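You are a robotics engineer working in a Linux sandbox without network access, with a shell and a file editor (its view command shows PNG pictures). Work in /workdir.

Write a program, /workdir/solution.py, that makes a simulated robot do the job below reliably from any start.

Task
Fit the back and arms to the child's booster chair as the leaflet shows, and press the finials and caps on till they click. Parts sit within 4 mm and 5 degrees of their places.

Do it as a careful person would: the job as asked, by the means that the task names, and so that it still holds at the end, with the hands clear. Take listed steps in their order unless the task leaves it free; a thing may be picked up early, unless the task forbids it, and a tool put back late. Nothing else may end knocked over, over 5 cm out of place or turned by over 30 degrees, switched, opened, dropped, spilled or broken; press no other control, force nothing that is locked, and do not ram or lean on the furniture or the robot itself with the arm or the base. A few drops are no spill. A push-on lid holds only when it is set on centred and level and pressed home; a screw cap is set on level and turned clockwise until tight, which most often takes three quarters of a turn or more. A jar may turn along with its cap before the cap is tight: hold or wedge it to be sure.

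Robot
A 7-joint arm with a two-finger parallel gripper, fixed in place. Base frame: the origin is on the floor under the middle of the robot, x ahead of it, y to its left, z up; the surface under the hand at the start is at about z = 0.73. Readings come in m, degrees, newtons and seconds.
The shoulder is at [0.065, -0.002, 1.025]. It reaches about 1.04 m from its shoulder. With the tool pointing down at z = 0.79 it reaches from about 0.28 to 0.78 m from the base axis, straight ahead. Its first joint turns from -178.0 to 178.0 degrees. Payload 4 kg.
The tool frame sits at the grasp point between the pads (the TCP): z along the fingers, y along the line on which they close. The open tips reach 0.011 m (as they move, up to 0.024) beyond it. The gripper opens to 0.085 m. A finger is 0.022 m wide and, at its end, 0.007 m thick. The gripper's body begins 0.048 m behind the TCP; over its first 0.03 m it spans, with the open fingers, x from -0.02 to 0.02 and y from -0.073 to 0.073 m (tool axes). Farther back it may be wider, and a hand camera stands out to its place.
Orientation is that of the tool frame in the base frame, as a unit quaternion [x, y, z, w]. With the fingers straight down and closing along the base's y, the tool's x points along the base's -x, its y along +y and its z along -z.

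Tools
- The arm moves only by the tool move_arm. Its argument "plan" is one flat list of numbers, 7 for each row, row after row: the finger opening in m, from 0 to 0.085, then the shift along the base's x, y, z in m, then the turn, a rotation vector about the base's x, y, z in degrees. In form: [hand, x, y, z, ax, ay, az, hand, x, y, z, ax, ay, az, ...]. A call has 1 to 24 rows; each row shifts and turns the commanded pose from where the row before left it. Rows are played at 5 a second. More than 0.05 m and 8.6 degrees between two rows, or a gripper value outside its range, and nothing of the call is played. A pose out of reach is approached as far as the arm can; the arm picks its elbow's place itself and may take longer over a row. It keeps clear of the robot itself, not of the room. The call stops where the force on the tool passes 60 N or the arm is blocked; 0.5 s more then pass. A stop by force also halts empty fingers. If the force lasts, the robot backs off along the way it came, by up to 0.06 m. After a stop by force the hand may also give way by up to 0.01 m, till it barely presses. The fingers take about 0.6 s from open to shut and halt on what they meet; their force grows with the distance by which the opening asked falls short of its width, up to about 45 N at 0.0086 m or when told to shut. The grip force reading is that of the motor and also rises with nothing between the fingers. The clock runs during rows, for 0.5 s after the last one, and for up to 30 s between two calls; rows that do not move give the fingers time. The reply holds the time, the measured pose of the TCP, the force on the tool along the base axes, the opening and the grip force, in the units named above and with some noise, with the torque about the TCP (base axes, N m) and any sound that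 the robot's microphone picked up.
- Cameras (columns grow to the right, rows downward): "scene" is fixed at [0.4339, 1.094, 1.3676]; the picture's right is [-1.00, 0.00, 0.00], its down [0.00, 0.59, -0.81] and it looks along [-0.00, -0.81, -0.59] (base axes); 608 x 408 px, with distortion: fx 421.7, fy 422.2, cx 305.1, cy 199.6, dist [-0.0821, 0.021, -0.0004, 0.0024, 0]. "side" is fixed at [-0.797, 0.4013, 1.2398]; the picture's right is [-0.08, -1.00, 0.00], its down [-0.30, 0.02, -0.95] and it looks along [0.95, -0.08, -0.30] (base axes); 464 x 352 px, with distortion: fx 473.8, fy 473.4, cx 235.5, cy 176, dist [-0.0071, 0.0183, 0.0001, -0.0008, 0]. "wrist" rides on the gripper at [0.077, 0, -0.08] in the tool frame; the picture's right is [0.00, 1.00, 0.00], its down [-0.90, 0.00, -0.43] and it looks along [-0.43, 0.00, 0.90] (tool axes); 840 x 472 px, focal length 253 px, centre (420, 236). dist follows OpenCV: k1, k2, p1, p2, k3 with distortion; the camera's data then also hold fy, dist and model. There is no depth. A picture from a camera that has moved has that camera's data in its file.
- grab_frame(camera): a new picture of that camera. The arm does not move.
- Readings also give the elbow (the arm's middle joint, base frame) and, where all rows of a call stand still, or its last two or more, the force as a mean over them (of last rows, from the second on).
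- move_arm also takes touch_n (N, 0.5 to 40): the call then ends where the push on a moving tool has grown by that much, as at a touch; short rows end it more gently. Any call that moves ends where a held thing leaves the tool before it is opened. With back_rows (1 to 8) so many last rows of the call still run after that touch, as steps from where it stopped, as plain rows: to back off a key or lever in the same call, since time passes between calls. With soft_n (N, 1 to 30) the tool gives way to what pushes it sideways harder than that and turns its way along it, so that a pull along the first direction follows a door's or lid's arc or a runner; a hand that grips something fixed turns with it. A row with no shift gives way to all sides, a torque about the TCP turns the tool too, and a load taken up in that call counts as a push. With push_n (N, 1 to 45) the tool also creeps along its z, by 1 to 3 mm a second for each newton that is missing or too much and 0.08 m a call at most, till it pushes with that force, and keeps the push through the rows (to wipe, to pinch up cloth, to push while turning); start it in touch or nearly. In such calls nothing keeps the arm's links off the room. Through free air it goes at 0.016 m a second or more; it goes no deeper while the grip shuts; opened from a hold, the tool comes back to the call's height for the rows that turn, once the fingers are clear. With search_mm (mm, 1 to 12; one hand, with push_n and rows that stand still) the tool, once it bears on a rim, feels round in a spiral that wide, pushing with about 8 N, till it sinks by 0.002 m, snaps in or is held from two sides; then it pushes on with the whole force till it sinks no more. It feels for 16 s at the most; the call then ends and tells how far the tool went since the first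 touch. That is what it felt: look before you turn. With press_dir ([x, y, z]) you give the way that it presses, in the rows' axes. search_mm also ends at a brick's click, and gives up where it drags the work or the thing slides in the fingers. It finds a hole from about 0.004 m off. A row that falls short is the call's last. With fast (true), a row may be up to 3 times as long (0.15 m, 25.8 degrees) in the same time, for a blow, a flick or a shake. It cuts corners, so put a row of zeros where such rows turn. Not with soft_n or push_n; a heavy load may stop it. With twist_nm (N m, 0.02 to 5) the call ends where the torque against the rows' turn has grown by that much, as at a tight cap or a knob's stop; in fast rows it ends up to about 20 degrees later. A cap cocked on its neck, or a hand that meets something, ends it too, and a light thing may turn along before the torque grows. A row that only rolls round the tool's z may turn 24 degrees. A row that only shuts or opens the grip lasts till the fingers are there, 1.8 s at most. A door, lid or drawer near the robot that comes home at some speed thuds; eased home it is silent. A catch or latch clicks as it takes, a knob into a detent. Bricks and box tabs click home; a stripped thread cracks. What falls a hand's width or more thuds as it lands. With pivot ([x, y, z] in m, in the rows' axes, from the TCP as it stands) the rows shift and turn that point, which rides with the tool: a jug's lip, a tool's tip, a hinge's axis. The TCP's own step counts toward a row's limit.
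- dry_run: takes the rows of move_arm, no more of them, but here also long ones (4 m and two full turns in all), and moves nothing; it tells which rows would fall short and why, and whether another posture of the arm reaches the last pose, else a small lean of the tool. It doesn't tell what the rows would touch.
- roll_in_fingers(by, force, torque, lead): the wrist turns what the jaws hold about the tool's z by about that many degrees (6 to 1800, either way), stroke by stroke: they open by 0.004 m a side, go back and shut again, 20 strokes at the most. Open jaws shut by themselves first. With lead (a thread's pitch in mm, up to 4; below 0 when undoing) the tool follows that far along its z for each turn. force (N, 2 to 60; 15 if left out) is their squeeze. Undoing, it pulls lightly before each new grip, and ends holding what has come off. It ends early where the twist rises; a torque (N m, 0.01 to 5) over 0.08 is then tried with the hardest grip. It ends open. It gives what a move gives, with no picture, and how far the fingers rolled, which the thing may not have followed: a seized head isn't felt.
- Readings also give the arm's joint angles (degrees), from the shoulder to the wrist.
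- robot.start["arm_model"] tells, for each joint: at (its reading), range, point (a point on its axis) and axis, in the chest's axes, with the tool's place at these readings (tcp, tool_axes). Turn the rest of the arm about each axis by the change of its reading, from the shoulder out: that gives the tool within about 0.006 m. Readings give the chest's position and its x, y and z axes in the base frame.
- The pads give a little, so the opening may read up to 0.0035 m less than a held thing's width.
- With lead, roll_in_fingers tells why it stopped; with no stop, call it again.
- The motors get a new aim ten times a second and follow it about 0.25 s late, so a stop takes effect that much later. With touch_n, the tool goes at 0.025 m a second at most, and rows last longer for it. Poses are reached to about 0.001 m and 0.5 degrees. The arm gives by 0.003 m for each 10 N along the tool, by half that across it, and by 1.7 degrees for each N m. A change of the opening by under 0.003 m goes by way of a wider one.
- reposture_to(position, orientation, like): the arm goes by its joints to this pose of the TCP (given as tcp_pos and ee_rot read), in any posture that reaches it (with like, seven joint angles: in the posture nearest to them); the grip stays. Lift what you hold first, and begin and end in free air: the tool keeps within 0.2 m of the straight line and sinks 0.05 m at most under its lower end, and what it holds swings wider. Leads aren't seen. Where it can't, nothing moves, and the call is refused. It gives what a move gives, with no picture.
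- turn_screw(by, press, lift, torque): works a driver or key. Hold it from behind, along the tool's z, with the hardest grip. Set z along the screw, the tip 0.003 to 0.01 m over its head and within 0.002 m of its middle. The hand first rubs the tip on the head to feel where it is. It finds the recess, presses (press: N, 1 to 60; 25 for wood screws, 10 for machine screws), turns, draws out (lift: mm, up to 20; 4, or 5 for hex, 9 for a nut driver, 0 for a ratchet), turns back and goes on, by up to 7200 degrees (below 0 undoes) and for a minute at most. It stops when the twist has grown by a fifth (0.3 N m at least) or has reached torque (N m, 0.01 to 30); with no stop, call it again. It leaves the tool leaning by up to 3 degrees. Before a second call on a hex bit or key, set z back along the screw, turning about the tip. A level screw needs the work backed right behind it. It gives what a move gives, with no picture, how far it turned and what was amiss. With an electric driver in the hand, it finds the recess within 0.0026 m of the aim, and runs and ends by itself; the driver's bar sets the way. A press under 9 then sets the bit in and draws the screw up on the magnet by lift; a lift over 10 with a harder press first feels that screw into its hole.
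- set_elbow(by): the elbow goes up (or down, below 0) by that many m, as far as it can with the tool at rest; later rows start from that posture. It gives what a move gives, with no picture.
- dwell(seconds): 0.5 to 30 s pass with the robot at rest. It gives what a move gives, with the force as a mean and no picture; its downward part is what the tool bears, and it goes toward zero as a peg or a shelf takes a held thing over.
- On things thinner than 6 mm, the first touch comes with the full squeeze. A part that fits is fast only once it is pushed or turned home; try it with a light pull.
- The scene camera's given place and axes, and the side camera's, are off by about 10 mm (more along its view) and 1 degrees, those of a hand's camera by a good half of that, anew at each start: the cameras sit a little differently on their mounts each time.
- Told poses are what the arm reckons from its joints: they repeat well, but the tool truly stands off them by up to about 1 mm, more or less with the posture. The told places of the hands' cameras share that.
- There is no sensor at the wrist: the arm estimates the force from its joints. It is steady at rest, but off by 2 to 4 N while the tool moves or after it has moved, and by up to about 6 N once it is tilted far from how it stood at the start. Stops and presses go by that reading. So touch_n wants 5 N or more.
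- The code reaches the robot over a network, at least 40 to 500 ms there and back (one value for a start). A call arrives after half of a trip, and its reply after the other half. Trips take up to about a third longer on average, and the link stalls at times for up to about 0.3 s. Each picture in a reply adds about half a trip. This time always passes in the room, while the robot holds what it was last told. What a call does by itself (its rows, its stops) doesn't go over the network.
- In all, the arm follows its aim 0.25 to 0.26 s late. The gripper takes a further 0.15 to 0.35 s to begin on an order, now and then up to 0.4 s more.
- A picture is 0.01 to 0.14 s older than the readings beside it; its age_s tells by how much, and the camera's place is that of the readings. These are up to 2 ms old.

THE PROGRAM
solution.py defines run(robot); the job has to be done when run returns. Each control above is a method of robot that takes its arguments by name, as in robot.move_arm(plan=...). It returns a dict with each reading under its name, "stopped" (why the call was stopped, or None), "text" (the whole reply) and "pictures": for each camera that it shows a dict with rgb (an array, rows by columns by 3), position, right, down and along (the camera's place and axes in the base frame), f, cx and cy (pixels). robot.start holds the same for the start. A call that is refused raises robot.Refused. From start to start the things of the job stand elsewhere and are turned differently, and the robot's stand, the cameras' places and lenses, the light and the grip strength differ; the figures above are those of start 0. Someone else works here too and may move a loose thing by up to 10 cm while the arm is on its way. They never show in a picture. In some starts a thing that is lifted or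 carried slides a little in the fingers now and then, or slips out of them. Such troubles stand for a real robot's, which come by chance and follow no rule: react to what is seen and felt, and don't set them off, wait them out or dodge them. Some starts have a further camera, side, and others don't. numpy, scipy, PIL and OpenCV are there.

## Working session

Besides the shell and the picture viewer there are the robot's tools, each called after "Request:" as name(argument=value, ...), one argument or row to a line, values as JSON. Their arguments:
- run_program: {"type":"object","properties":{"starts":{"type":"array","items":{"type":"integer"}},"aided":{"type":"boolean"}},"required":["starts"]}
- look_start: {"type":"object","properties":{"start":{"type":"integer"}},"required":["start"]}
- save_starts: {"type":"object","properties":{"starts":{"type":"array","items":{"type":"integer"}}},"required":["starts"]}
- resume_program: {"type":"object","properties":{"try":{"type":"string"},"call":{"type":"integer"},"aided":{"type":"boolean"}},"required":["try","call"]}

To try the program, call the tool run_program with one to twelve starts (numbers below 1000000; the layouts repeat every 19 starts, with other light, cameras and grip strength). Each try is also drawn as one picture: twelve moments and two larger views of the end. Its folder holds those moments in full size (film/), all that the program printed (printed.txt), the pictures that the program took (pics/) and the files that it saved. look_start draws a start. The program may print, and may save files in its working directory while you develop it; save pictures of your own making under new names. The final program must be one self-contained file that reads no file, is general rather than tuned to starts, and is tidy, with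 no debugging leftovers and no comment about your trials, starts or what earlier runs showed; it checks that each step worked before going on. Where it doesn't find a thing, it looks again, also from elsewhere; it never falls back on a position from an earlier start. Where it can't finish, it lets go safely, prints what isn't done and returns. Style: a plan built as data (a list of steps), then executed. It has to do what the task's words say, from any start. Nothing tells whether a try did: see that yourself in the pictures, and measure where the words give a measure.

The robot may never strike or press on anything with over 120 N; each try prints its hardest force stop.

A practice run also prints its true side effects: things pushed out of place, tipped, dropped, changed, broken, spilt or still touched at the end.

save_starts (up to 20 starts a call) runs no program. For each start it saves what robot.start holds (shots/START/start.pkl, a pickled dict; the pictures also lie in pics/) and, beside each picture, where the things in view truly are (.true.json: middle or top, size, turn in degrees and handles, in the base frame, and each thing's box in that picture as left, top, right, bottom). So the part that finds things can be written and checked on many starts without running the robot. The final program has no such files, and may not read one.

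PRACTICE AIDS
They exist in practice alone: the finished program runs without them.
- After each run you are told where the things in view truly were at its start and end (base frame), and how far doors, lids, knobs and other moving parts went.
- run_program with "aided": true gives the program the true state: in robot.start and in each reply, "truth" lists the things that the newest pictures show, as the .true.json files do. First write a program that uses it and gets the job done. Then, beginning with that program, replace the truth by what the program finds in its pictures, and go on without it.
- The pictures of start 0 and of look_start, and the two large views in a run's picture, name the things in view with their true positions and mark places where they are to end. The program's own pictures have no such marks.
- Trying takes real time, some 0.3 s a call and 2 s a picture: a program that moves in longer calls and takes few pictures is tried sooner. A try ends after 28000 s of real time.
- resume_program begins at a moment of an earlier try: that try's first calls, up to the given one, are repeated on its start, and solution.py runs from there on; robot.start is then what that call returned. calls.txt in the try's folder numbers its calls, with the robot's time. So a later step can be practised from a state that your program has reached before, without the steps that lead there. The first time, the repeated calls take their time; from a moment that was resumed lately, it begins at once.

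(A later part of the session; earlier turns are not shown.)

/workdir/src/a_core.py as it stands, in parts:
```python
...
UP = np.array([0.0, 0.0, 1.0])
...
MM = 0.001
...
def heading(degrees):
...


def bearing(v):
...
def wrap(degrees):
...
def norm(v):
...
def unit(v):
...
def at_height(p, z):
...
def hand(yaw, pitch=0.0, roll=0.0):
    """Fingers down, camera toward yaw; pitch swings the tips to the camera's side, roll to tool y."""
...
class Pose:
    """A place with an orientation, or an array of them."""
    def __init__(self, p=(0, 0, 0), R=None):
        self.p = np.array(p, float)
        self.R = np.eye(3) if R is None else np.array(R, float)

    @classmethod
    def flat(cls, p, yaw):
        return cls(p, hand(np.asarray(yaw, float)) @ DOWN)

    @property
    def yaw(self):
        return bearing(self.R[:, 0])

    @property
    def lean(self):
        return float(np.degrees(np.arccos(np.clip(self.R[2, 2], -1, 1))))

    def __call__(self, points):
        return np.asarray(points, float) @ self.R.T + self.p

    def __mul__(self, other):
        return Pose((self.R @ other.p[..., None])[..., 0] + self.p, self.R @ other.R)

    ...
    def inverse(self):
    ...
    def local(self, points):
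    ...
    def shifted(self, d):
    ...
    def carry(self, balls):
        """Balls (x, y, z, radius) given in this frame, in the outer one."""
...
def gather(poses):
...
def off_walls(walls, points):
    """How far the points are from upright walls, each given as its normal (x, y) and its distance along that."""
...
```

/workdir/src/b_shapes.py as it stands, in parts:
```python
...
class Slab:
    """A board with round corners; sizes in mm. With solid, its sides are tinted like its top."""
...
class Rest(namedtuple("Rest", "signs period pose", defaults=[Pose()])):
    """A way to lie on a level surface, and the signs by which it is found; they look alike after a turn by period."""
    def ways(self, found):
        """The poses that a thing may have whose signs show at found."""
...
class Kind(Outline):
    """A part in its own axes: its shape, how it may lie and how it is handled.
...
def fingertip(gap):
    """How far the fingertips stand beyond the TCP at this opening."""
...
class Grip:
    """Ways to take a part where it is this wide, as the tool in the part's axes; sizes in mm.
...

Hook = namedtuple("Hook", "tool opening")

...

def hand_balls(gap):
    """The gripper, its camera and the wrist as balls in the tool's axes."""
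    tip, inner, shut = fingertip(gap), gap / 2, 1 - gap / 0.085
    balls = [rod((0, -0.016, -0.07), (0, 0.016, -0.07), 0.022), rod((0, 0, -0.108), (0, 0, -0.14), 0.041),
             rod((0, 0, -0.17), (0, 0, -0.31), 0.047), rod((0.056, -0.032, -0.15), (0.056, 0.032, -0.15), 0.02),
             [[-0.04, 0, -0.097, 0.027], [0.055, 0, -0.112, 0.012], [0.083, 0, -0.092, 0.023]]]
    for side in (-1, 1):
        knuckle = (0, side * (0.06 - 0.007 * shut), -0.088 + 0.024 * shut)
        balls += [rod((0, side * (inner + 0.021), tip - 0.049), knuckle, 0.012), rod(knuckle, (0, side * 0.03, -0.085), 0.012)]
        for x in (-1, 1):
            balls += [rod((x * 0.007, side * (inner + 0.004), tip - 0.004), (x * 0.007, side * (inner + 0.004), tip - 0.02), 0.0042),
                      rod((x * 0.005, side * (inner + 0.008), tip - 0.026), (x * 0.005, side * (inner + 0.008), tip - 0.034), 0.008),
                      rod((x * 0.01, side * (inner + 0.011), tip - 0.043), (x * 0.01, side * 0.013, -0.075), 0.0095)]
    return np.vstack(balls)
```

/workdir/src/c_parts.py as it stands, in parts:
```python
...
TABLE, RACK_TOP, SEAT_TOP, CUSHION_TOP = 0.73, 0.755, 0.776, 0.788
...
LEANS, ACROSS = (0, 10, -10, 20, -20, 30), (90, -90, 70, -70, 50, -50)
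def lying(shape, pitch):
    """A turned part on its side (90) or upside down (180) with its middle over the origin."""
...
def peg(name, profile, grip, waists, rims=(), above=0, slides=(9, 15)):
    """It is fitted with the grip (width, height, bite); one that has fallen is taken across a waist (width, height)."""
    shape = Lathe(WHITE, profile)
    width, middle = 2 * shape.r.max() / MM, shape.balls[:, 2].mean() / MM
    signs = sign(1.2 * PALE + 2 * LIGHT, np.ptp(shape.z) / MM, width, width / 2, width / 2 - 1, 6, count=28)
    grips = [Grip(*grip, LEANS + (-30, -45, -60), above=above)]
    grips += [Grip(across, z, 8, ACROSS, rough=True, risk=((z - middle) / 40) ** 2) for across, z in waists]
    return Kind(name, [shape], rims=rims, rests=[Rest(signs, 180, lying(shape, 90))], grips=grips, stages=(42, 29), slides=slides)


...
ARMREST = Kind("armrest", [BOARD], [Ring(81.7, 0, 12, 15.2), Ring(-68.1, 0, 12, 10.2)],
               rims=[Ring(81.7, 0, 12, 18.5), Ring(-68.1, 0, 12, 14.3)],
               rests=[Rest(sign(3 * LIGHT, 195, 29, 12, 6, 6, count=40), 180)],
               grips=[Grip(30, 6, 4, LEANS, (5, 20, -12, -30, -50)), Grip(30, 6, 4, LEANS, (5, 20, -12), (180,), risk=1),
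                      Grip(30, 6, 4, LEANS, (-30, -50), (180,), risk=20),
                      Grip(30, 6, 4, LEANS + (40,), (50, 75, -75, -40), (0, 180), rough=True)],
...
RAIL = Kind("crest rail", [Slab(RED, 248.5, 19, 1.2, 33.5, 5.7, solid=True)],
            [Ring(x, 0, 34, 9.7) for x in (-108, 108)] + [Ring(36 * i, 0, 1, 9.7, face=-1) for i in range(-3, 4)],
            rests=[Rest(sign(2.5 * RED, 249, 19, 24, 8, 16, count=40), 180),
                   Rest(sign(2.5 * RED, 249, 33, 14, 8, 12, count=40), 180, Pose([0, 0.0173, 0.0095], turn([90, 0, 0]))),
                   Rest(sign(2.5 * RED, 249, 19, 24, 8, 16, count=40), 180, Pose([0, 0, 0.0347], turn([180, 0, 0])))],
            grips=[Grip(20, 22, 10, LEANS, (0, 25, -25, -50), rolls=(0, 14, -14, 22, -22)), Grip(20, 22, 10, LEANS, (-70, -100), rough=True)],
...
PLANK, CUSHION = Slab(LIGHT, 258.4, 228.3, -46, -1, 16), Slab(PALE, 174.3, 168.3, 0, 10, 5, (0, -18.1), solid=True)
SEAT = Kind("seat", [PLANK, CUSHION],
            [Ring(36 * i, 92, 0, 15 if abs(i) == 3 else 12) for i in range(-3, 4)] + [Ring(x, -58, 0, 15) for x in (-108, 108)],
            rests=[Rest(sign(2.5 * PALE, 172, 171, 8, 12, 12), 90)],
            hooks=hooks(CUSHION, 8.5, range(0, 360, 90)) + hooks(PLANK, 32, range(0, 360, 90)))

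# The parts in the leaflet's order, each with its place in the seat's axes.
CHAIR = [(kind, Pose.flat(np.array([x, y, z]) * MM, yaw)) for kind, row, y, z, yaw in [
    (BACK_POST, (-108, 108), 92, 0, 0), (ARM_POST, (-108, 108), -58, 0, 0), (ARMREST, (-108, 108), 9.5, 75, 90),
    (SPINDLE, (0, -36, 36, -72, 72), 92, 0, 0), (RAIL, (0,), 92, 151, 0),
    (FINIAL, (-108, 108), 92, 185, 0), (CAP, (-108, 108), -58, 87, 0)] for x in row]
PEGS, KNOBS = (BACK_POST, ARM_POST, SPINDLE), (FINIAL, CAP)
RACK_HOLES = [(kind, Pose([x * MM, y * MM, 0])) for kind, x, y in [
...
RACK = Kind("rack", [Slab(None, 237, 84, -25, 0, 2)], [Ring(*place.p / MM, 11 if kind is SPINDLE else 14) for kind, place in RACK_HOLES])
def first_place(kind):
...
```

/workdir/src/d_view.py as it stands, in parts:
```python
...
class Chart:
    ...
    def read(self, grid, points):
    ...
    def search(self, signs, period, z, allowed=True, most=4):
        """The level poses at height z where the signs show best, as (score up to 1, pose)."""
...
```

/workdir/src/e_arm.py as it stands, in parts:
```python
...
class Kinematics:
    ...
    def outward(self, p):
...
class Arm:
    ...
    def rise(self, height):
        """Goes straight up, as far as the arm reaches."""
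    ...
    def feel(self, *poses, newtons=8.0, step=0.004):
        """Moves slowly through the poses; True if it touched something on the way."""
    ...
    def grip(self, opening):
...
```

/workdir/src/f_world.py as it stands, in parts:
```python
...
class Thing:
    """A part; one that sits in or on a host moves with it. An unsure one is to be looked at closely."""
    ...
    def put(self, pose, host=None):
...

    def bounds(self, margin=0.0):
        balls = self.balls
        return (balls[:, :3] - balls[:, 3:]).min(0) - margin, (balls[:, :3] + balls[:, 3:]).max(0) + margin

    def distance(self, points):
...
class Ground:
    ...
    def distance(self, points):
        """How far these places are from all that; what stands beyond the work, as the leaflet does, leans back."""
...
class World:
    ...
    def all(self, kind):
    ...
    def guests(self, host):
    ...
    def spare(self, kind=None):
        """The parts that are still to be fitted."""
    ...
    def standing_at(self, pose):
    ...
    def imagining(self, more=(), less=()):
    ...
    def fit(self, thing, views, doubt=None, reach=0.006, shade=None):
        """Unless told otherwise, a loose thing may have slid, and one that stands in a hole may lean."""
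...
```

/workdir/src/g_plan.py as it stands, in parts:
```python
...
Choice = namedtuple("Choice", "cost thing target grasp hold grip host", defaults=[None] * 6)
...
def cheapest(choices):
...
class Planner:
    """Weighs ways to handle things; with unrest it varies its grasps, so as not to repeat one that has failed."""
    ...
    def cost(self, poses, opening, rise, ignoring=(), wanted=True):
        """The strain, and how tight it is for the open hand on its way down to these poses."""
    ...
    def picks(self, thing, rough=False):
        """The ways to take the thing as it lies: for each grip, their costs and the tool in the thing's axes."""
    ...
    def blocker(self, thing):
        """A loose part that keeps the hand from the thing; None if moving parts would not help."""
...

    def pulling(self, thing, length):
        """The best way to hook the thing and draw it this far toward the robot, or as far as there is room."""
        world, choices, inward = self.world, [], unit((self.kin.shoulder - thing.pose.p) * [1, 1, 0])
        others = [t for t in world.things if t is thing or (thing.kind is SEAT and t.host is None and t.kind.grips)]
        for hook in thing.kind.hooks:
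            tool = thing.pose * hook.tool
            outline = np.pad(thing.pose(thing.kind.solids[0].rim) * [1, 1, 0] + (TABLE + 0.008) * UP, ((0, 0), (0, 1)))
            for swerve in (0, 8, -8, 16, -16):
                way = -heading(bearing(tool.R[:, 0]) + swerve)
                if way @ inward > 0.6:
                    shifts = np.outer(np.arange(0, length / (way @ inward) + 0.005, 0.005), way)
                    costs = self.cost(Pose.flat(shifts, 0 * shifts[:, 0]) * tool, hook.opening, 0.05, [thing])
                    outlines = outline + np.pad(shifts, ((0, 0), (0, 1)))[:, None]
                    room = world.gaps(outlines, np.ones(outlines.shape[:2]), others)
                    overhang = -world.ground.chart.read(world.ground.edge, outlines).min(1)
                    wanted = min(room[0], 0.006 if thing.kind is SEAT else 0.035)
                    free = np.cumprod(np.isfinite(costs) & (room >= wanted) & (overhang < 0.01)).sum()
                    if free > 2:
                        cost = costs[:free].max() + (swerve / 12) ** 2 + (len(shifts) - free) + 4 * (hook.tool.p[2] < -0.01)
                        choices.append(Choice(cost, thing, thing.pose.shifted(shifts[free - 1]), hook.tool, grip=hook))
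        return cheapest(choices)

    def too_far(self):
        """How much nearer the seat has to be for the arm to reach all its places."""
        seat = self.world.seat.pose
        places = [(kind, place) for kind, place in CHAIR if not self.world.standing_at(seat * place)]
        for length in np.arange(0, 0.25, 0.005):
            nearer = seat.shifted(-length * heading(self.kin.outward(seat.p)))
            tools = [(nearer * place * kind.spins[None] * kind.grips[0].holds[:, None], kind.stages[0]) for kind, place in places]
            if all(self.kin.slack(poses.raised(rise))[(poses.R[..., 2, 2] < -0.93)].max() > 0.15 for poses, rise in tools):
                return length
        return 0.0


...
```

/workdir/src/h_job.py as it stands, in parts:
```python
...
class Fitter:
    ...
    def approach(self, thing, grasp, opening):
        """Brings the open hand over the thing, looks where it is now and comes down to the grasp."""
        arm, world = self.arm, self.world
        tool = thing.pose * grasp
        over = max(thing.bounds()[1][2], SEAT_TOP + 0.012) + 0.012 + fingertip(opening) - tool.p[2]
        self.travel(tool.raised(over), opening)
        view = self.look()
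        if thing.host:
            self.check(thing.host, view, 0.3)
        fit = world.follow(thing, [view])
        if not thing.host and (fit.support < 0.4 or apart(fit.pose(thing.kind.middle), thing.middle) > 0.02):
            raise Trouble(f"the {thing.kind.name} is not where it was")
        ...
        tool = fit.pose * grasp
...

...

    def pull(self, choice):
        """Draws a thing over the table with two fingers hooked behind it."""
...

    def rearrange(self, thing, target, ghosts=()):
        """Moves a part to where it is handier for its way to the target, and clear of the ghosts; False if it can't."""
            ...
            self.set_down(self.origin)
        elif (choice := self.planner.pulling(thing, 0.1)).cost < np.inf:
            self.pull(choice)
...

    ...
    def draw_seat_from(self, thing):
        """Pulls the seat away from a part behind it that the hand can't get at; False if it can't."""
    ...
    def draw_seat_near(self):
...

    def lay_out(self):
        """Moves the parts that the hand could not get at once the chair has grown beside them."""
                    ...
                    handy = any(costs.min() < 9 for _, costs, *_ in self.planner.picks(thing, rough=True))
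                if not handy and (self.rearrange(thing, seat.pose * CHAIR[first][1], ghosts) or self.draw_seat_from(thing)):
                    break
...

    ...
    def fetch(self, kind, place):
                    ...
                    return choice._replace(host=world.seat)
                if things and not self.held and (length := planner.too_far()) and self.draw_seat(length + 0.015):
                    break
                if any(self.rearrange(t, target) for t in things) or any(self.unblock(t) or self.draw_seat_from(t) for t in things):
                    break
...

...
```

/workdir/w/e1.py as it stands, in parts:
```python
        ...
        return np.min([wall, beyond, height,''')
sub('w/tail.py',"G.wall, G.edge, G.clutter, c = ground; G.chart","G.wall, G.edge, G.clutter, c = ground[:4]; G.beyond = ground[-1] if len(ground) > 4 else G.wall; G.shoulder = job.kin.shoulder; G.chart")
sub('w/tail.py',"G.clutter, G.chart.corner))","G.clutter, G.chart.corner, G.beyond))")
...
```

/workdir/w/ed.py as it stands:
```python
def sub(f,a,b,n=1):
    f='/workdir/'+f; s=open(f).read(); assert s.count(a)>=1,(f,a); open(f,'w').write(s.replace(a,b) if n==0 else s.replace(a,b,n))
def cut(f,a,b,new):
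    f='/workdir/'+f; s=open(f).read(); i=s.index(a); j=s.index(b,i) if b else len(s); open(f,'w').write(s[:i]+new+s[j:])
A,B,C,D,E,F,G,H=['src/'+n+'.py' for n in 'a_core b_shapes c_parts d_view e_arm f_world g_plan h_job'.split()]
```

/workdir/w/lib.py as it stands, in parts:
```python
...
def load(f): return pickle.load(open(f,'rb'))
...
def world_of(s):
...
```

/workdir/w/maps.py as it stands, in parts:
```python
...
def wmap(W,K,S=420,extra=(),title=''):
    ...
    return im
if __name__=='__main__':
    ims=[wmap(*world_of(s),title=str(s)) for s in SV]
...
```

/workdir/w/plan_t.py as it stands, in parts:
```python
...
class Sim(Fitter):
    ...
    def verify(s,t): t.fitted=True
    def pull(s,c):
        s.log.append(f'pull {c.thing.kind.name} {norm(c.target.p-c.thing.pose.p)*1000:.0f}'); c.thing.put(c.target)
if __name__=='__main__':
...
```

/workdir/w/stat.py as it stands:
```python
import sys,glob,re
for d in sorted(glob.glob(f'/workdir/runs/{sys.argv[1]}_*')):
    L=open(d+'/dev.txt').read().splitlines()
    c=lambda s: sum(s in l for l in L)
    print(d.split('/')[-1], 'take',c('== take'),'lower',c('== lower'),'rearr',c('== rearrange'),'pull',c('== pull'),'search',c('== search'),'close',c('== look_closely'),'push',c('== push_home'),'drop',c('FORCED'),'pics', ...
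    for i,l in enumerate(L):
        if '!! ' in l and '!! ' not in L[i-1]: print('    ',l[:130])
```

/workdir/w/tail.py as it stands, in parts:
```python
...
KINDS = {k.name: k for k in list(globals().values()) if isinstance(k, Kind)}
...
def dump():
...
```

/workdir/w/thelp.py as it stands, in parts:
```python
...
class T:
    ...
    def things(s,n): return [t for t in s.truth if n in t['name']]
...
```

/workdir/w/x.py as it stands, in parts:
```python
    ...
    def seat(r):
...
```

```bash
cd /workdir/w && cat > syn.py <<'E'
from plan_t import *
from maps import wmap
import copy as cp
def clone(W):
    V=cp.copy(W); V.things=[cp.copy(t) for t in W.things]; m={id(a):b for a,b in zip(W.things,V.things)}
    for t in V.things: t.host=t.host and m[id(t.host)]
    V.seat,V.rack=m[id(W.seat)],m[id(W.rack)]; return V
def gap(W,t,pose):
    b=pose.carry(t.kind.balls); o=[u for u in W.things if u is not t]
    g=min((u.distance(b[:,:3])-b[:,3]*(0.8 if not t.kind.round else 1)).min() for u in o)
    return min(g,(W.ground.chart.read(W.ground.clutter,b[:,:3])-b[:,3]).min(),(off_walls(W.ground.walls,b[:,:3])-b[:,3]).min(),(W.ground.chart.read(W.ground.beyond,b[:,:3])).min())
def land(W,t,target,rng):
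    for _ in range(500):
        u=np.clip(rng.uniform(-.2,1.2),0,1); p=t.middle+u*(target.p-t.middle)+np.r_[rng.normal(size=2)*(.07 if t.kind.round else .04),0]
        rest=t.kind.rests[rng.integers(len(t.kind.rests))]; yaw=rng.uniform(0,360) if t.kind.round else t.pose.yaw+u*wrap(target.yaw-t.pose.yaw)+rng.normal()*25
        pose=Pose.flat(at_height(p,TABLE),yaw)*rest.pose
        if gap(W,t,pose)<0: continue
        if t.kind.round:
            d=heading(yaw+rng.choice([90,-90]))*.002
            for k in range(int(rng.exponential(25))):
                if gap(W,t,pose.shifted(d))<0: break
                pose=pose.shifted(d)
        if W.ground.chart.read(W.ground.edge,pose(t.kind.middle)[None])[0]>0.0: return pose
def cases(n,per=1):
    W,K=world_of(n); S=Sim(W,K); rng=np.random.default_rng(n); S.draw_seat_near(); S.lay_out()
    for i,(k,p) in enumerate(CHAIR):
        if not W.spare(k): continue
        V=clone(W); before=W.spare(k); S.fit(k,p); j=W.things.index([t for t in before if t.fitted][0])
        for _ in range(per):
            U=clone(V); t=U.things[j]; pose=land(U,t,U.seat.pose*p,rng)
            if pose: t.put(pose); yield i,U,K,t,k,p
def solve(U,K,t,k,p):
    S=Sim(U,K); CH=[c for c in CHAIR if c[0] is k]
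    try:
        for kk,pp in CH:
            if not t.fitted and not U.standing_at(U.seat.pose*pp): S.fit(kk,pp)
        return True,S.log
    except Trouble as e: return False,S.log
if __name__=='__main__':
    out=[]
    for n in map(int,sys.argv[2:]):
        for i,U,K,t,k,p in cases(n,2):
            P=Planner(U,K); ok=bool(P.picks(t,True)); V=clone(U); j=U.things.index(t); log=''
            if not ok or k is RAIL: ok,log=solve(U,K,t,k,p)
            out.append((n,i,ok,V,K,j)); print(n,i,k.name,'OK' if ok else 'STUCK',log,flush=True)
    for o in out: o[3].ground=None; o[3].things=[(t.kind.name,t.place.p,t.place.R,t.host and o[3].things.index(t.host),t.fitted) for t in o[3].things]
    pickle.dump([(n,i,ok,V.things,j) for n,i,ok,V,K,j in out],open(sys.argv[1],'wb'))
E
export OMP_NUM_THREADS=1 OPENBLAS_NUM_THREADS=1; (timeout 570 python3 syn.py s1.pkl 0 2 3 5 8 12 > /tmp/s1.txt 2>&1 & timeout 570 python3 syn.py s2.pkl 1 4 7 9 13 17 > /tmp/s2.txt 2>&1; wait); cat /tmp/s1.txt /tmp/s2.txt | awk '{k=$3; if($4!="OK"&&$4!="STUCK"){k=$3" "$4; r=$5}else r=$4; n[k]++; if(r=="STUCK")s[k]++; else if($0~/\[/)h[k]++} END{for(k in n)print k,n[k],"helped",h[k],"stuck",s[k]}'; tail -n2 /tmp/s1.txt /tmp/s2.txt
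```

```text
finial 48 helped  stuck 7
spindle 120 helped 7 stuck 16
armrest 48 helped 2 stuck 2
cap 48 helped  stuck 8
back post 48 helped 4 stuck 4
arm post 48 helped 1 stuck 4
crest rail 24 helped 6 stuck 18
==> /tmp/s1.txt <==
12 15 cap OK 
12 15 cap OK 

==> /tmp/s2.txt <==
17 15 cap OK 
17 15 cap OK 
```

```bash
cd /workdir/w && cat > synv.py <<'E'
from syn import *
def rebuild(n,things,j):
    W,K=world_of(n); W.things=[Thing(KINDS[a],Pose(p,R)) for a,p,R,h,f in things]
    for t,(a,p,R,h,f) in zip(W.things,things): t.fitted=f; t.host=None if h is None else W.things[h]
    W.seat,W.rack=W.all(SEAT)[0],W.all(RACK)[0]; return W,K,W.things[j]
ALL=[c for f in sorted(glob.glob('/workdir/w/s[0-9].pkl')) for c in load(f)]
if __name__=='__main__':
    ims=[]
    for c,(n,i,ok,things,j) in enumerate(ALL):
        if ok or things[j][0] not in sys.argv[1].split(','): continue
        W,K,t=rebuild(n,things,j); im=wmap(W,K,S=400,title=f'{c} {t.kind.name[:4]} {t.pose.lean:.0f}',extra=[t]); ims.append(im[:250,50:370]); cv2.putText(ims[-1],f'{c} {t.kind.name[:4]} {t.pose.lean:.0f}',(90,20),0,.55,(0,0,200),2)
    while len(ims)%5: ims.append(0*ims[0])
    cv2.imwrite('a.png',np.vstack([np.hstack(ims[k:k+5]) for k in range(0,len(ims),5)]))
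E
python3 synv.py "spindle,back post,arm post,armrest"; cp a.png b.png; python3 synv.py finial,cap
```

```text
(no output)
```

View /workdir/w/b.png

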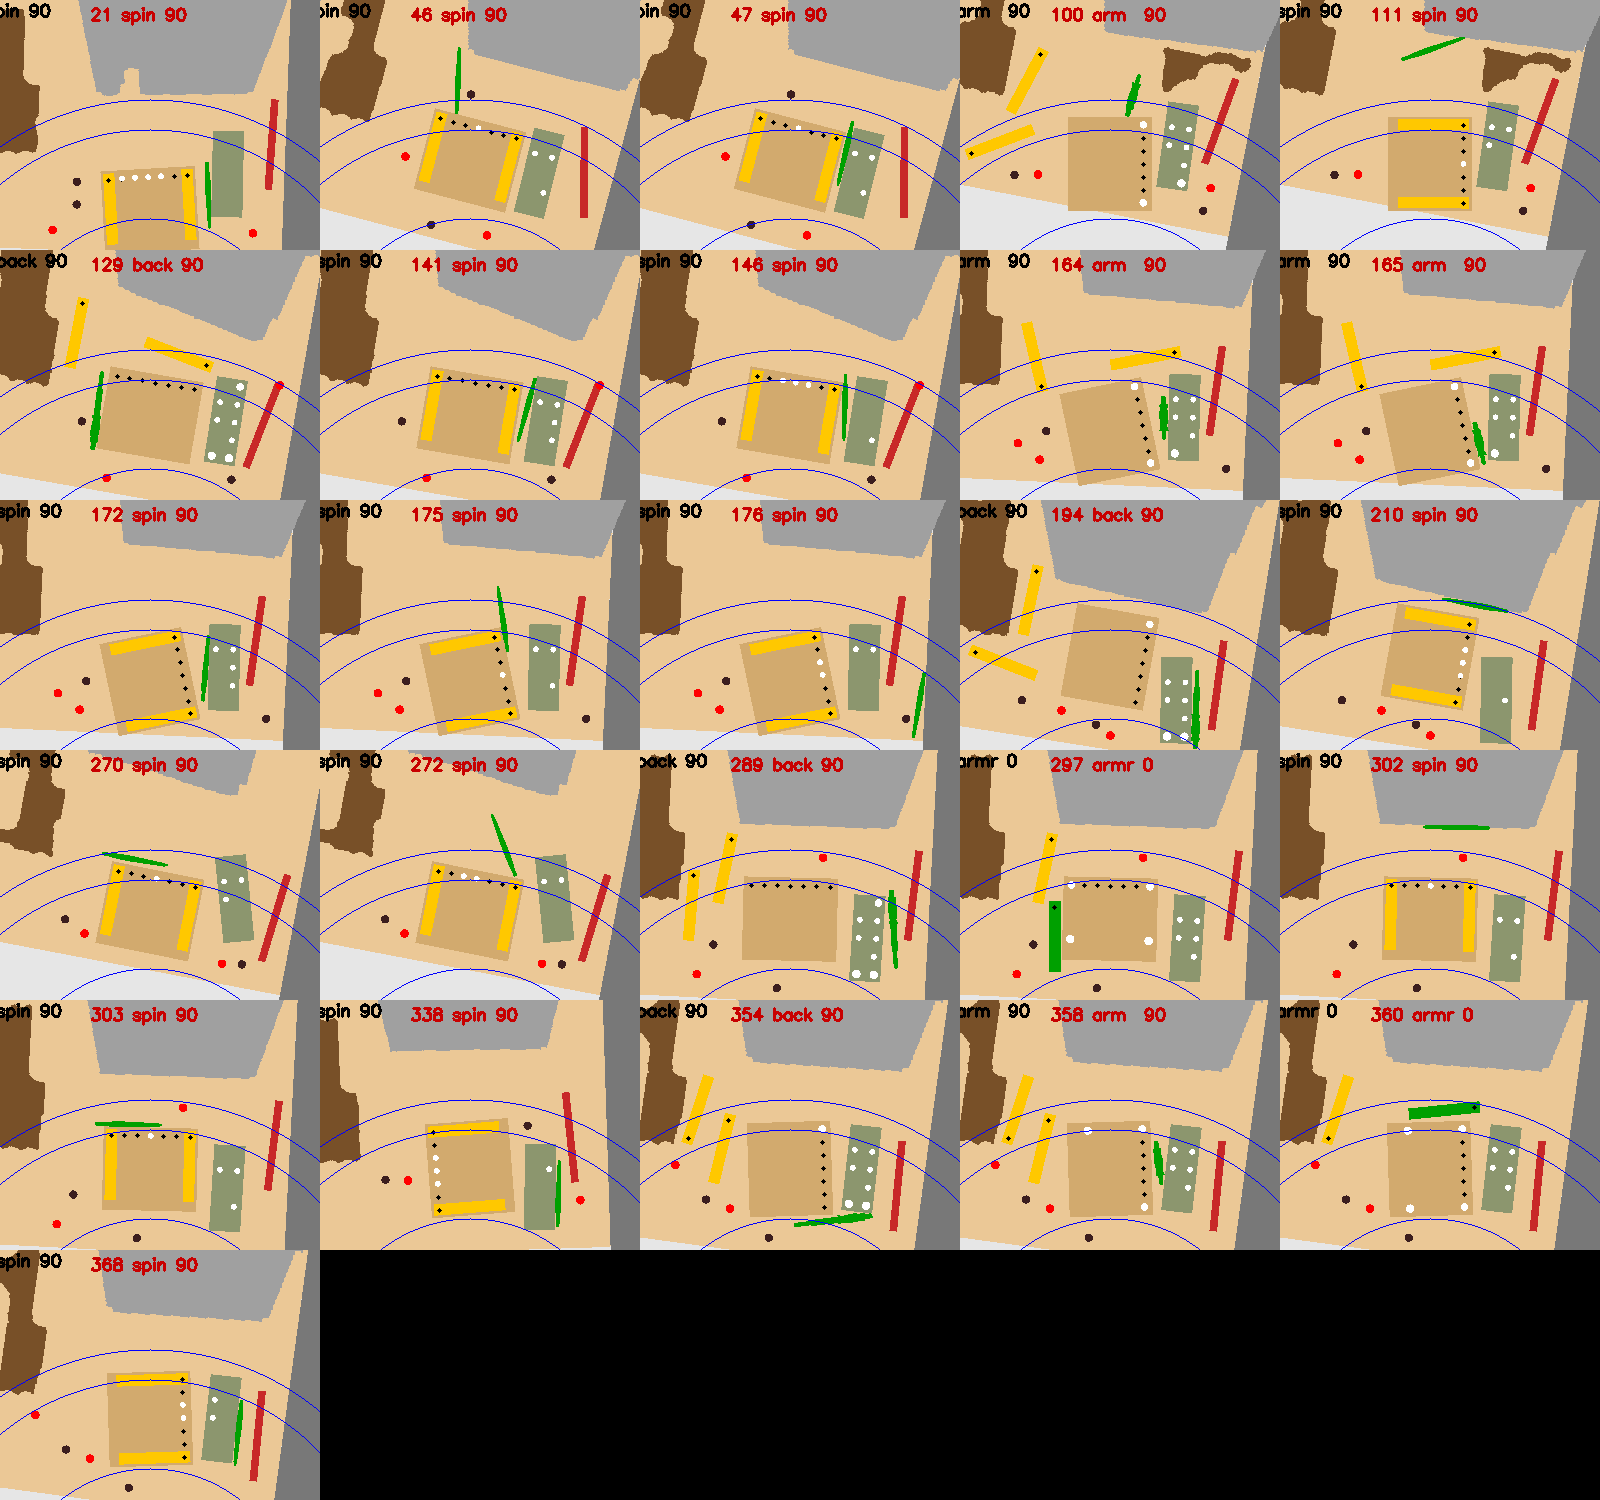

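View /workdir/w/a.png

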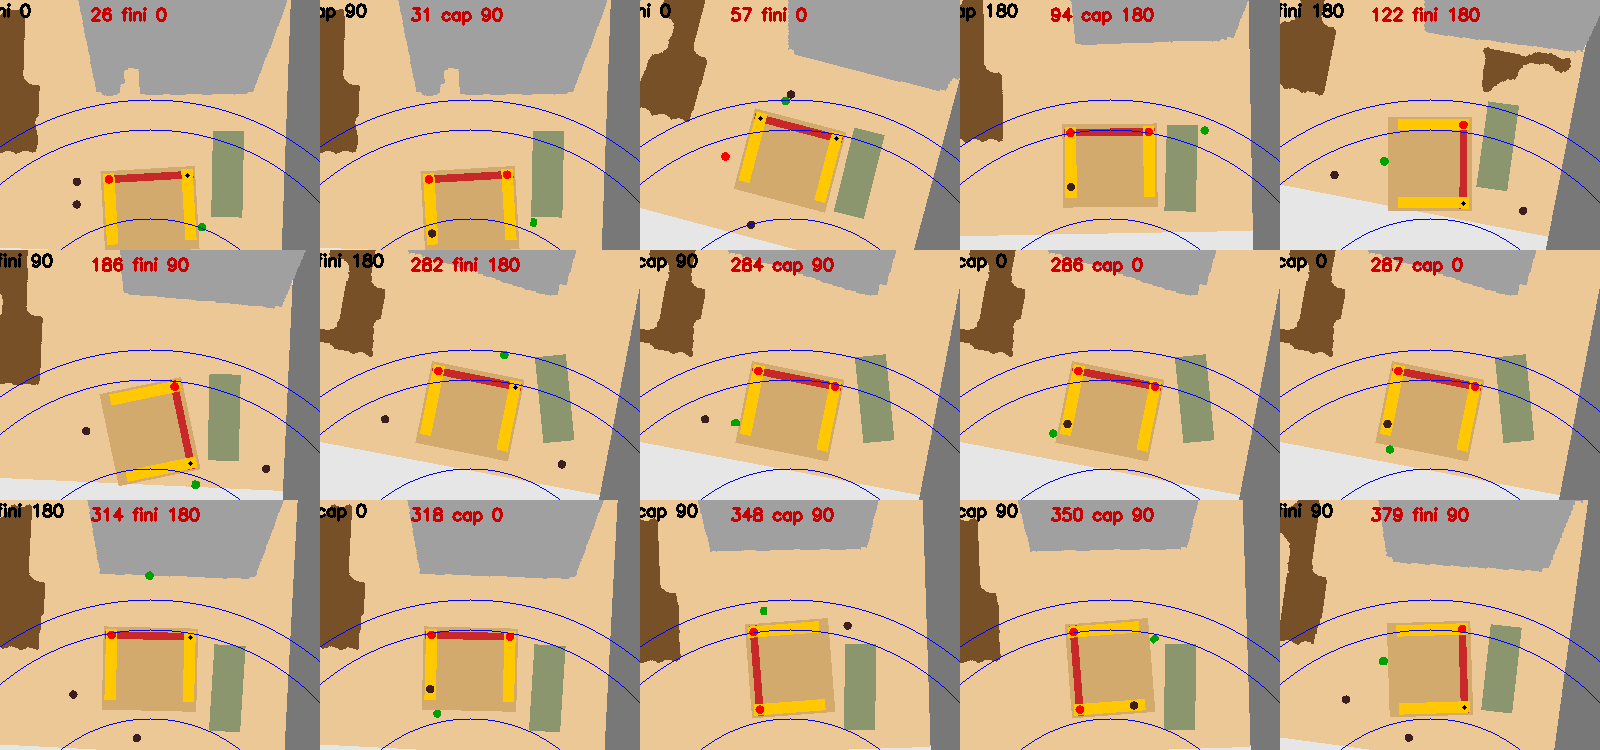

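```bash
cd /workdir/w && rm -rf src_old9 && cp -r ../src src_old9 && python3 - <<'E'
from ed import *
cut(B,'Hook = namedtuple(','def hand_balls','''# A way to move a thing over the table: tool poses and directions (bearings) in its axes.
# The fingers push from behind, or they shut on a handle: the part that is fitted at that place.
Hook = namedtuple("Hook", "tools opening ways risk handle", defaults=[0, None])


def hooks(slab, depth, sides, opening=0.07, risk=0):
    """Both fingertips behind a side of the slab, at most depth (mm) below its top, with the camera either way."""
    found = []
    for side in sides:
        tools, out = [], heading(side)
        for R in [hand(side + back, pitch) for back in (0, 180) for pitch in range(-16, 45, 4)]:
            corners, slope = R[:, 0] * [[-0.011], [0.011]], R[:, 2] @ out / R[2, 2]
            near = corners[(corners @ out).argmin()]
            lift = near[2] - corners[:, 2].min()
            if lift < 0.4 * depth * MM:
                place = slab.top + (abs(out) @ slab.half + 0.008 + max(-slope, 0) * depth * MM) * out + (lift - depth * MM) * UP
                tools.append(Pose(place - near - fingertip(opening) * R[:, 2], R))
        found.append(Hook(gather(tools), opening, side + 180 + np.array([0, 8, -8, 16, -16]), risk))
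    return found


''')
sub(C,'''    return Kind(name, [shape], rims=rims, rests=[Rest(signs, 180, lying(shape, 90))], grips=grips, stages=(42, 29), slides=slides)
''','''    return Kind(name, [shape], rims=rims, rests=[Rest(signs, 180, lying(shape, 90))], grips=grips, stages=(42, 29), slides=slides,
                hooks=hooks(Slab(None, np.ptp(shape.z) / MM, width, 0, width, 1), width - 2, (0, 180), 0.0))
''')
sub(C,'''            hooks=hooks(CUSHION, 8.5, range(0, 360, 90)) + hooks(PLANK, 32, range(0, 360, 90)))
''','''            hooks=hooks(CUSHION, 8.5, range(0, 360, 90)) + hooks(PLANK, 32, range(0, 360, 90), risk=4))
''')
sub(C,'''PEGS, KNOBS =''','''SEAT.hooks += [Hook(place * Grip(30, 6, 4, LEANS, (-10, -30), (0, 180)).grasps, 0.045, np.arange(0, 360, 30), 6, place)
               for kind, place in CHAIR if kind is ARMREST]
PEGS, KNOBS =''')
sub(F,'''    def bounds(self, margin=0.0):''','''    @property
    def level(self):
        """Its own axes; for a turned part that lies, axes on the table with x along it."""
        return Pose.flat(at_height(self.middle, TABLE), bearing(self.pose.R[:, 2])) if self.kind.round else self.pose

    def bounds(self, margin=0.0):''')
cut(G,'''    def pulling(self''','''    def too_far(''','''    def free_way(self, thing, shifts, fixed):
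        """How many of these shifts a thing has room for; the seat needn't mind loose parts, apart from the fixed ones."""
        world, balls = self.world, thing.balls
        movable = [t for t in world.spare() if thing is world.seat and t.host is None and t not in fixed]
        if thing is world.seat:
            balls = np.pad(thing.pose(PLANK.rim) * [1, 1, 0] + (TABLE + 0.008) * UP, ((0, 0), (0, 1)))
        balls, ground = balls + np.pad(shifts, ((0, 0), (0, 1)))[:, None], world.ground
        inland = np.minimum(ground.chart.read(ground.edge, balls) + 0.016, ground.chart.read(ground.clutter, balls))
        room = world.gaps(balls, inland, [thing, *world.guests(thing), *movable])
        return np.cumprod(room >= min(room[0] - 0.002, 0.035 if thing.kind is ARMREST else 0.006)).sum()

    def shoves(self, thing, length, wanted=lambda way: True, fixed=()):
        """The ways to push or drag the thing over the table by this length, or as far as there is room."""
        world, frame = self.world, thing.level
        for hook in thing.kind.hooks * bool(thing.host is None and abs(frame.local(thing.balls[:, :3])[:, 2]).max() < 0.03):
            if hook.handle and not world.standing_at(frame * hook.handle):
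                continue
            start = self.cost(frame * hook.tools, hook.opening, 0.05, [thing]) + hook.risk
            tools, start = hook.tools[start < np.inf], start[start < np.inf]
            for way in filter(wanted, heading(frame.yaw + hook.ways)[:len(start) * 99]):
                shifts = np.outer(np.arange(0, length + 0.005, 0.005), way)
                shifts = shifts[:self.free_way(thing, shifts, fixed)]
                poses = Pose.flat(shifts, 0 * shifts[:, 0])[:, None] * (frame * tools)[None]
                costs = np.maximum.accumulate(self.cost(poses, hook.opening, 0.05, [thing, *world.guests(thing)]))
                costs = np.maximum(costs, start) + (0 if hook.handle else 50 * (1 - way @ heading(frame.yaw + hook.ways[0])))
                step, tool = np.unravel_index((costs - np.arange(len(shifts))[:, None]).argmin(), costs.shape)
                if step > 1:
                    yield Choice(costs[step, tool], thing, thing.pose.shifted(shifts[step]), frame * tools[tool], grip=hook)

    def drawing(self, thing, length):
        """The best way to bring the thing this much nearer to the robot, or as much as there is room for."""
        inward = unit((self.kin.shoulder - thing.pose.p) * [1, 1, 0])
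        return cheapest(choice._replace(cost=choice.cost + abs(length - (choice.target.p - thing.pose.p) @ inward) / 0.005)
                        for choice in self.shoves(thing, 1.05 * length, lambda way: way @ inward > 0.6))

    def freeing(self, thing):
        """The best way to shift the part, or the seat beside it, so that the hand can get at the part."""
        world, choices = self.world, []
        away = thing.middle - world.seat.pose.p
        for choice in [*self.shoves(thing, 0.07), *self.shoves(world.seat, 0.08, lambda way: way @ away < 0.05, [thing])]:
            before = choice.thing.pose
            choice.thing.put(choice.target)
            with world.imagining(less=[t for t in world.spare() if t is not thing]):
                onward = min((costs.min() for _, costs, *_ in self.picks(thing, rough=True)), default=np.inf)
            choices.append(choice._replace(cost=choice.cost + onward + self.too_far() / 0.01 if onward < np.inf else np.inf))
            choice.thing.put(before)
        return cheapest(choices)

''')
cut(H,'''    def pull(self''','''    def rearrange''','''    def shove(self, choice):
        """Moves a thing over the table, with two fingers hooked behind it or by a handle."""
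        arm, thing, hook = self.arm, choice.thing, choice.grip
        shift = choice.target.p - thing.pose.p
        grasp = thing.pose.inverse() * choice.grasp
        self.approach(thing, grasp, hook.opening)
        start, slack = arm.aim, (0.002 if hook.handle else 0.008) * unit(shift)
        hooked = start.shifted(slack - 0.006 * UP * (thing.kind is SEAT and not hook.risk))
        if hook.handle:
            arm.grip(0.0)
        arm.feel(hooked, hooked.shifted(shift), newtons=35.0, step=0.005)
        thing.put(thing.pose.shifted((arm.pose.p - hooked.p) * [1, 1, 0]))
        arm.feel(Pose(at_height(arm.aim.p - slack, start.p[2] + 0.006 * (not hook.handle)), start.R), newtons=30.0)
        arm.grip(hook.opening)
        arm.rise(0.045)
        self.search()

''')
cut(H,'''        elif (choice := self.planner.pulling''','''    def lay_out''','''        elif thing.kind is ARMREST and (choice := self.planner.drawing(thing, 0.1)).cost < np.inf:
            self.shove(choice)
        else:
            return False
        return True

    def unblock(self, thing):
        """Moves another part away from one that the hand can't get at; False if it can't."""
        other, keep_clear = self.planner.blocker(thing), Thing(SEAT, Pose(at_height(thing.middle, SEAT_TOP)))
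        return other is not None and self.rearrange(other, self.world.seat.pose * first_place(other.kind), [keep_clear])

    def shift(self, plan):
        """Carries out the shove that plan gives, after clearing the seat's way; False if there is none."""
        world, seat = self.world, self.world.seat
        for _ in range(8):
            choice = plan()
            if choice.cost == np.inf:
                return False
            ghosts = [Thing(SEAT, Pose(p, seat.pose.R)) for p in np.linspace(seat.pose.p, choice.target.p, 3)[1:]]
            ghosts += [Thing(kind, choice.target * place) for kind, place in CHAIR if kind not in KNOBS]
            for thing in world.spare() * (choice.thing is seat):
                gaps = [(host.distance(thing.balls[:, :3]) - thing.balls[:, 3]).min() for host in (seat, *ghosts[:2])]
                if thing.host is None and min(gaps[1:]) < min(gaps[0] - 0.002, 0.015):
                    if not self.rearrange(thing, choice.target * first_place(thing.kind), ghosts):
                        return False
                    break
            else:
                self.shove(choice)
                return True
        return False

    def free(self, thing):
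        """Shifts a part that the hand can't get at, or the seat beside it; False if it can't."""
        return not self.planner.picks(thing, rough=True) and self.shift(lambda: self.planner.freeing(thing))

    def draw_seat(self):
        """Draws the seat nearer if some of its places are out of reach; False if it is left where it is."""
        length = self.planner.too_far()
        return length > 0 and self.shift(lambda: self.planner.drawing(self.world.seat, length + 0.015))

    def draw_seat_near(self):
        for _ in range(4):
            if not self.draw_seat():
                return

''')
sub(H,'self.draw_seat_from(thing)','self.free(thing)')
sub(H,'self.draw_seat_from(t)','self.free(t)')
sub(H,'(length := planner.too_far()) and self.draw_seat(length + 0.015):','self.draw_seat():')
sub(H,'''        over = max(thing.bounds()[1][2], SEAT_TOP + 0.012) + 0.012 + fingertip(opening) - tool.p[2]
''','''        over = max(max(thing.bounds()[1][2], CUSHION_TOP) + 0.012 + fingertip(opening) - tool.p[2], 0.025)
''')
sub('w/plan_t.py',"def pull(s,c):\n        s.log.append(f'pull {c.thing.kind.name} {norm(c.target.p-c.thing.pose.p)*1000:.0f}')","def shove(s,c):\n        d=c.target.p-c.thing.pose.p; s.log.append(f'shove {c.thing.kind.name} {norm(d)*1000:.0f}@{wrap(bearing(d)-s.kin.outward(c.thing.pose.p)):.0f} r{c.grip.risk} c{c.cost:.0f}')")
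sub('w/tail.py',"'pull'","'shove'"); sub('w/stat.py',"== pull","== shove")
E
cat > synr.py <<'E'
from synv import *
part=int(sys.argv[1]); C=[c for c,a in enumerate(ALL) if not a[2] and a[3][a[4]][0]!='crest rail']
if len(sys.argv)>2: C=list(map(int,sys.argv[2:]))
for c in (C[part::2] if part<2 else C):
    n,i,ok,things,j=ALL[c]; W,K,t=rebuild(n,things,j); t0=time.time(); ok,log=solve(W,K,t,*CHAIR[i]); print(c,t.kind.name,'OK' if ok else 'STUCK',f'{time.time()-t0:.0f}s',log,flush=True)
E
export OMP_NUM_THREADS=1 OPENBLAS_NUM_THREADS=1; (timeout 570 python3 synr.py 0 > /tmp/s1.txt 2>&1 & timeout 570 python3 synr.py 1 > /tmp/s2.txt 2>&1; wait); cat /tmp/s1.txt /tmp/s2.txt | sort -n | cut -c1-200
```

```text
21 spindle OK 2s ['shove seat 80@11 r0 c9', 'spindl 21 [26  0  0]', 'park spi', 'spindl 11 [-67  60   0]']
26 finial OK 3s ['shove seat 80@11 r0 c1']
31 cap STUCK 1s []
46 spindle OK 6s ['park fin', 'park fin', 'park cap', 'shove seat 80@135 r6 c12', 'spindl 15 [-5  0  0]', 'park spi']
47 spindle STUCK 6s []
57 finial OK 5s ['park cap', 'shove seat 80@135 r6 c7']
94 cap STUCK 2s []
100 arm post OK 1s ['shove seat 30@90 r0 c17', 'arm po 23 [-11   0 -30]', 'park arm']
111 spindle STUCK 4s []
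122 finial OK 2s ['shove seat 15@-90 r0 c3', 'finial 21 [-100   60    0]', 'park fin']
129 back post OK 5s ['shove seat 35@-100 r0 c3', 'back p 12 [-20   0   0]', 'park bac']
141 spindle OK 7s ['park cap', 'shove seat 80@80 r6 c15', 'spindl 17 [180 -20 -15]', 'park spi']
146 spindle OK 4s ['park cap', 'shove seat 80@80 r6 c16', 'spindl 25 [12 20  0]', 'park spi']
164 arm post STUCK 6s []
165 arm post OK 5s ['park cap', 'shove seat 50@102 r0 c4', 'arm po 18 [-153  -20    0]', 'park arm']
172 spindle STUCK 6s []
175 spindle OK 2s ['shove spindle 30@-162 r0 c8', 'spindl 17 [ 17   0 -15]', 'park spi']
176 spindle STUCK 6s []
186 finial OK 2s ['shove seat 60@-18 r6 c8', 'finial 16 [-86   0   0]', 'park fin', 'finial 11 [-121   45    0]']
194 back post OK 4s ['shove back post 20@18 r0 c16', 'back p 26 [ 23 -20 -15]', 'park bac']
210 spindle STUCK 5s []
270 spindle OK 4s ['park fin', 'shove seat 60@138 r6 c9', 'spindl 28 [82 30  0]']
272 spindle OK 4s ['park fin', 'shove seat 80@108 r6 c10', 'spindl 20 [30  0  0]', 'park spi', 'spindl 12 [-96  45   0]']
282 finial STUCK 2s ['shove seat 80@108 r6 c9']
284 cap OK 2s ['shove seat 80@-12 r0 c4', 'cap 17 [-20   0  15]', 'park cap', 'cap 10 [-92  60   0]']
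286 cap OK 3s ['shove seat 80@-12 r0 c0']
287 cap OK 3s ['shove seat 80@-12 r0 c0']
289 back post OK 5s ['shove back post 30@-135 r0 c5', 'back p 16 [-142  -20    0]', 'park bac']
297 armrest OK 7s ['park fin', 'shove seat 80@-9 r0 c5']
302 spindle STUCK 7s []
303 spindle OK 3s ['park cap', 'shove seat 80@149 r6 c8']
314 finial STUCK 1s []
318 cap OK 3s ['shove seat 80@-1 r0 c0']
338 spindle STUCK 4s []
348 cap OK 3s ['shove seat 80@124 r6 c9', 'cap 20 [85  0  0]', 'park cap', 'cap 11 [-61  60   0]']
350 cap OK 2s ['shove seat 80@94 r0 c2', 'cap 17 [49  0  0]', 'park cap', 'cap 14 [121  45   0]']
354 back post OK 11s ['armres 9 [-31   0   0]', 'park arm', 'park fin', 'shove seat 80@92 r0 c2', 'back p 15 [112 -40   0]', 'park bac']
358 arm post OK 9s ['armres 9 [-31   0   0]', 'park arm', 'park fin', 'shove seat 80@92 r0 c5', 'arm po 18 [19  0 15]', 'park arm']
360 armrest OK 6s ['armres 10 [-38  10   0]', 'park fin', 'shove seat 80@92 r0 c2', 'park arm']
368 spindle OK 2s ['shove spindle 75@2 r0 c22', 'spindl 18 [17  0  0]', 'park spi']
379 finial OK 2s ['shove seat 20@-88 r0 c6', 'finial 16 [-21   0  15]', 'park fin']
```

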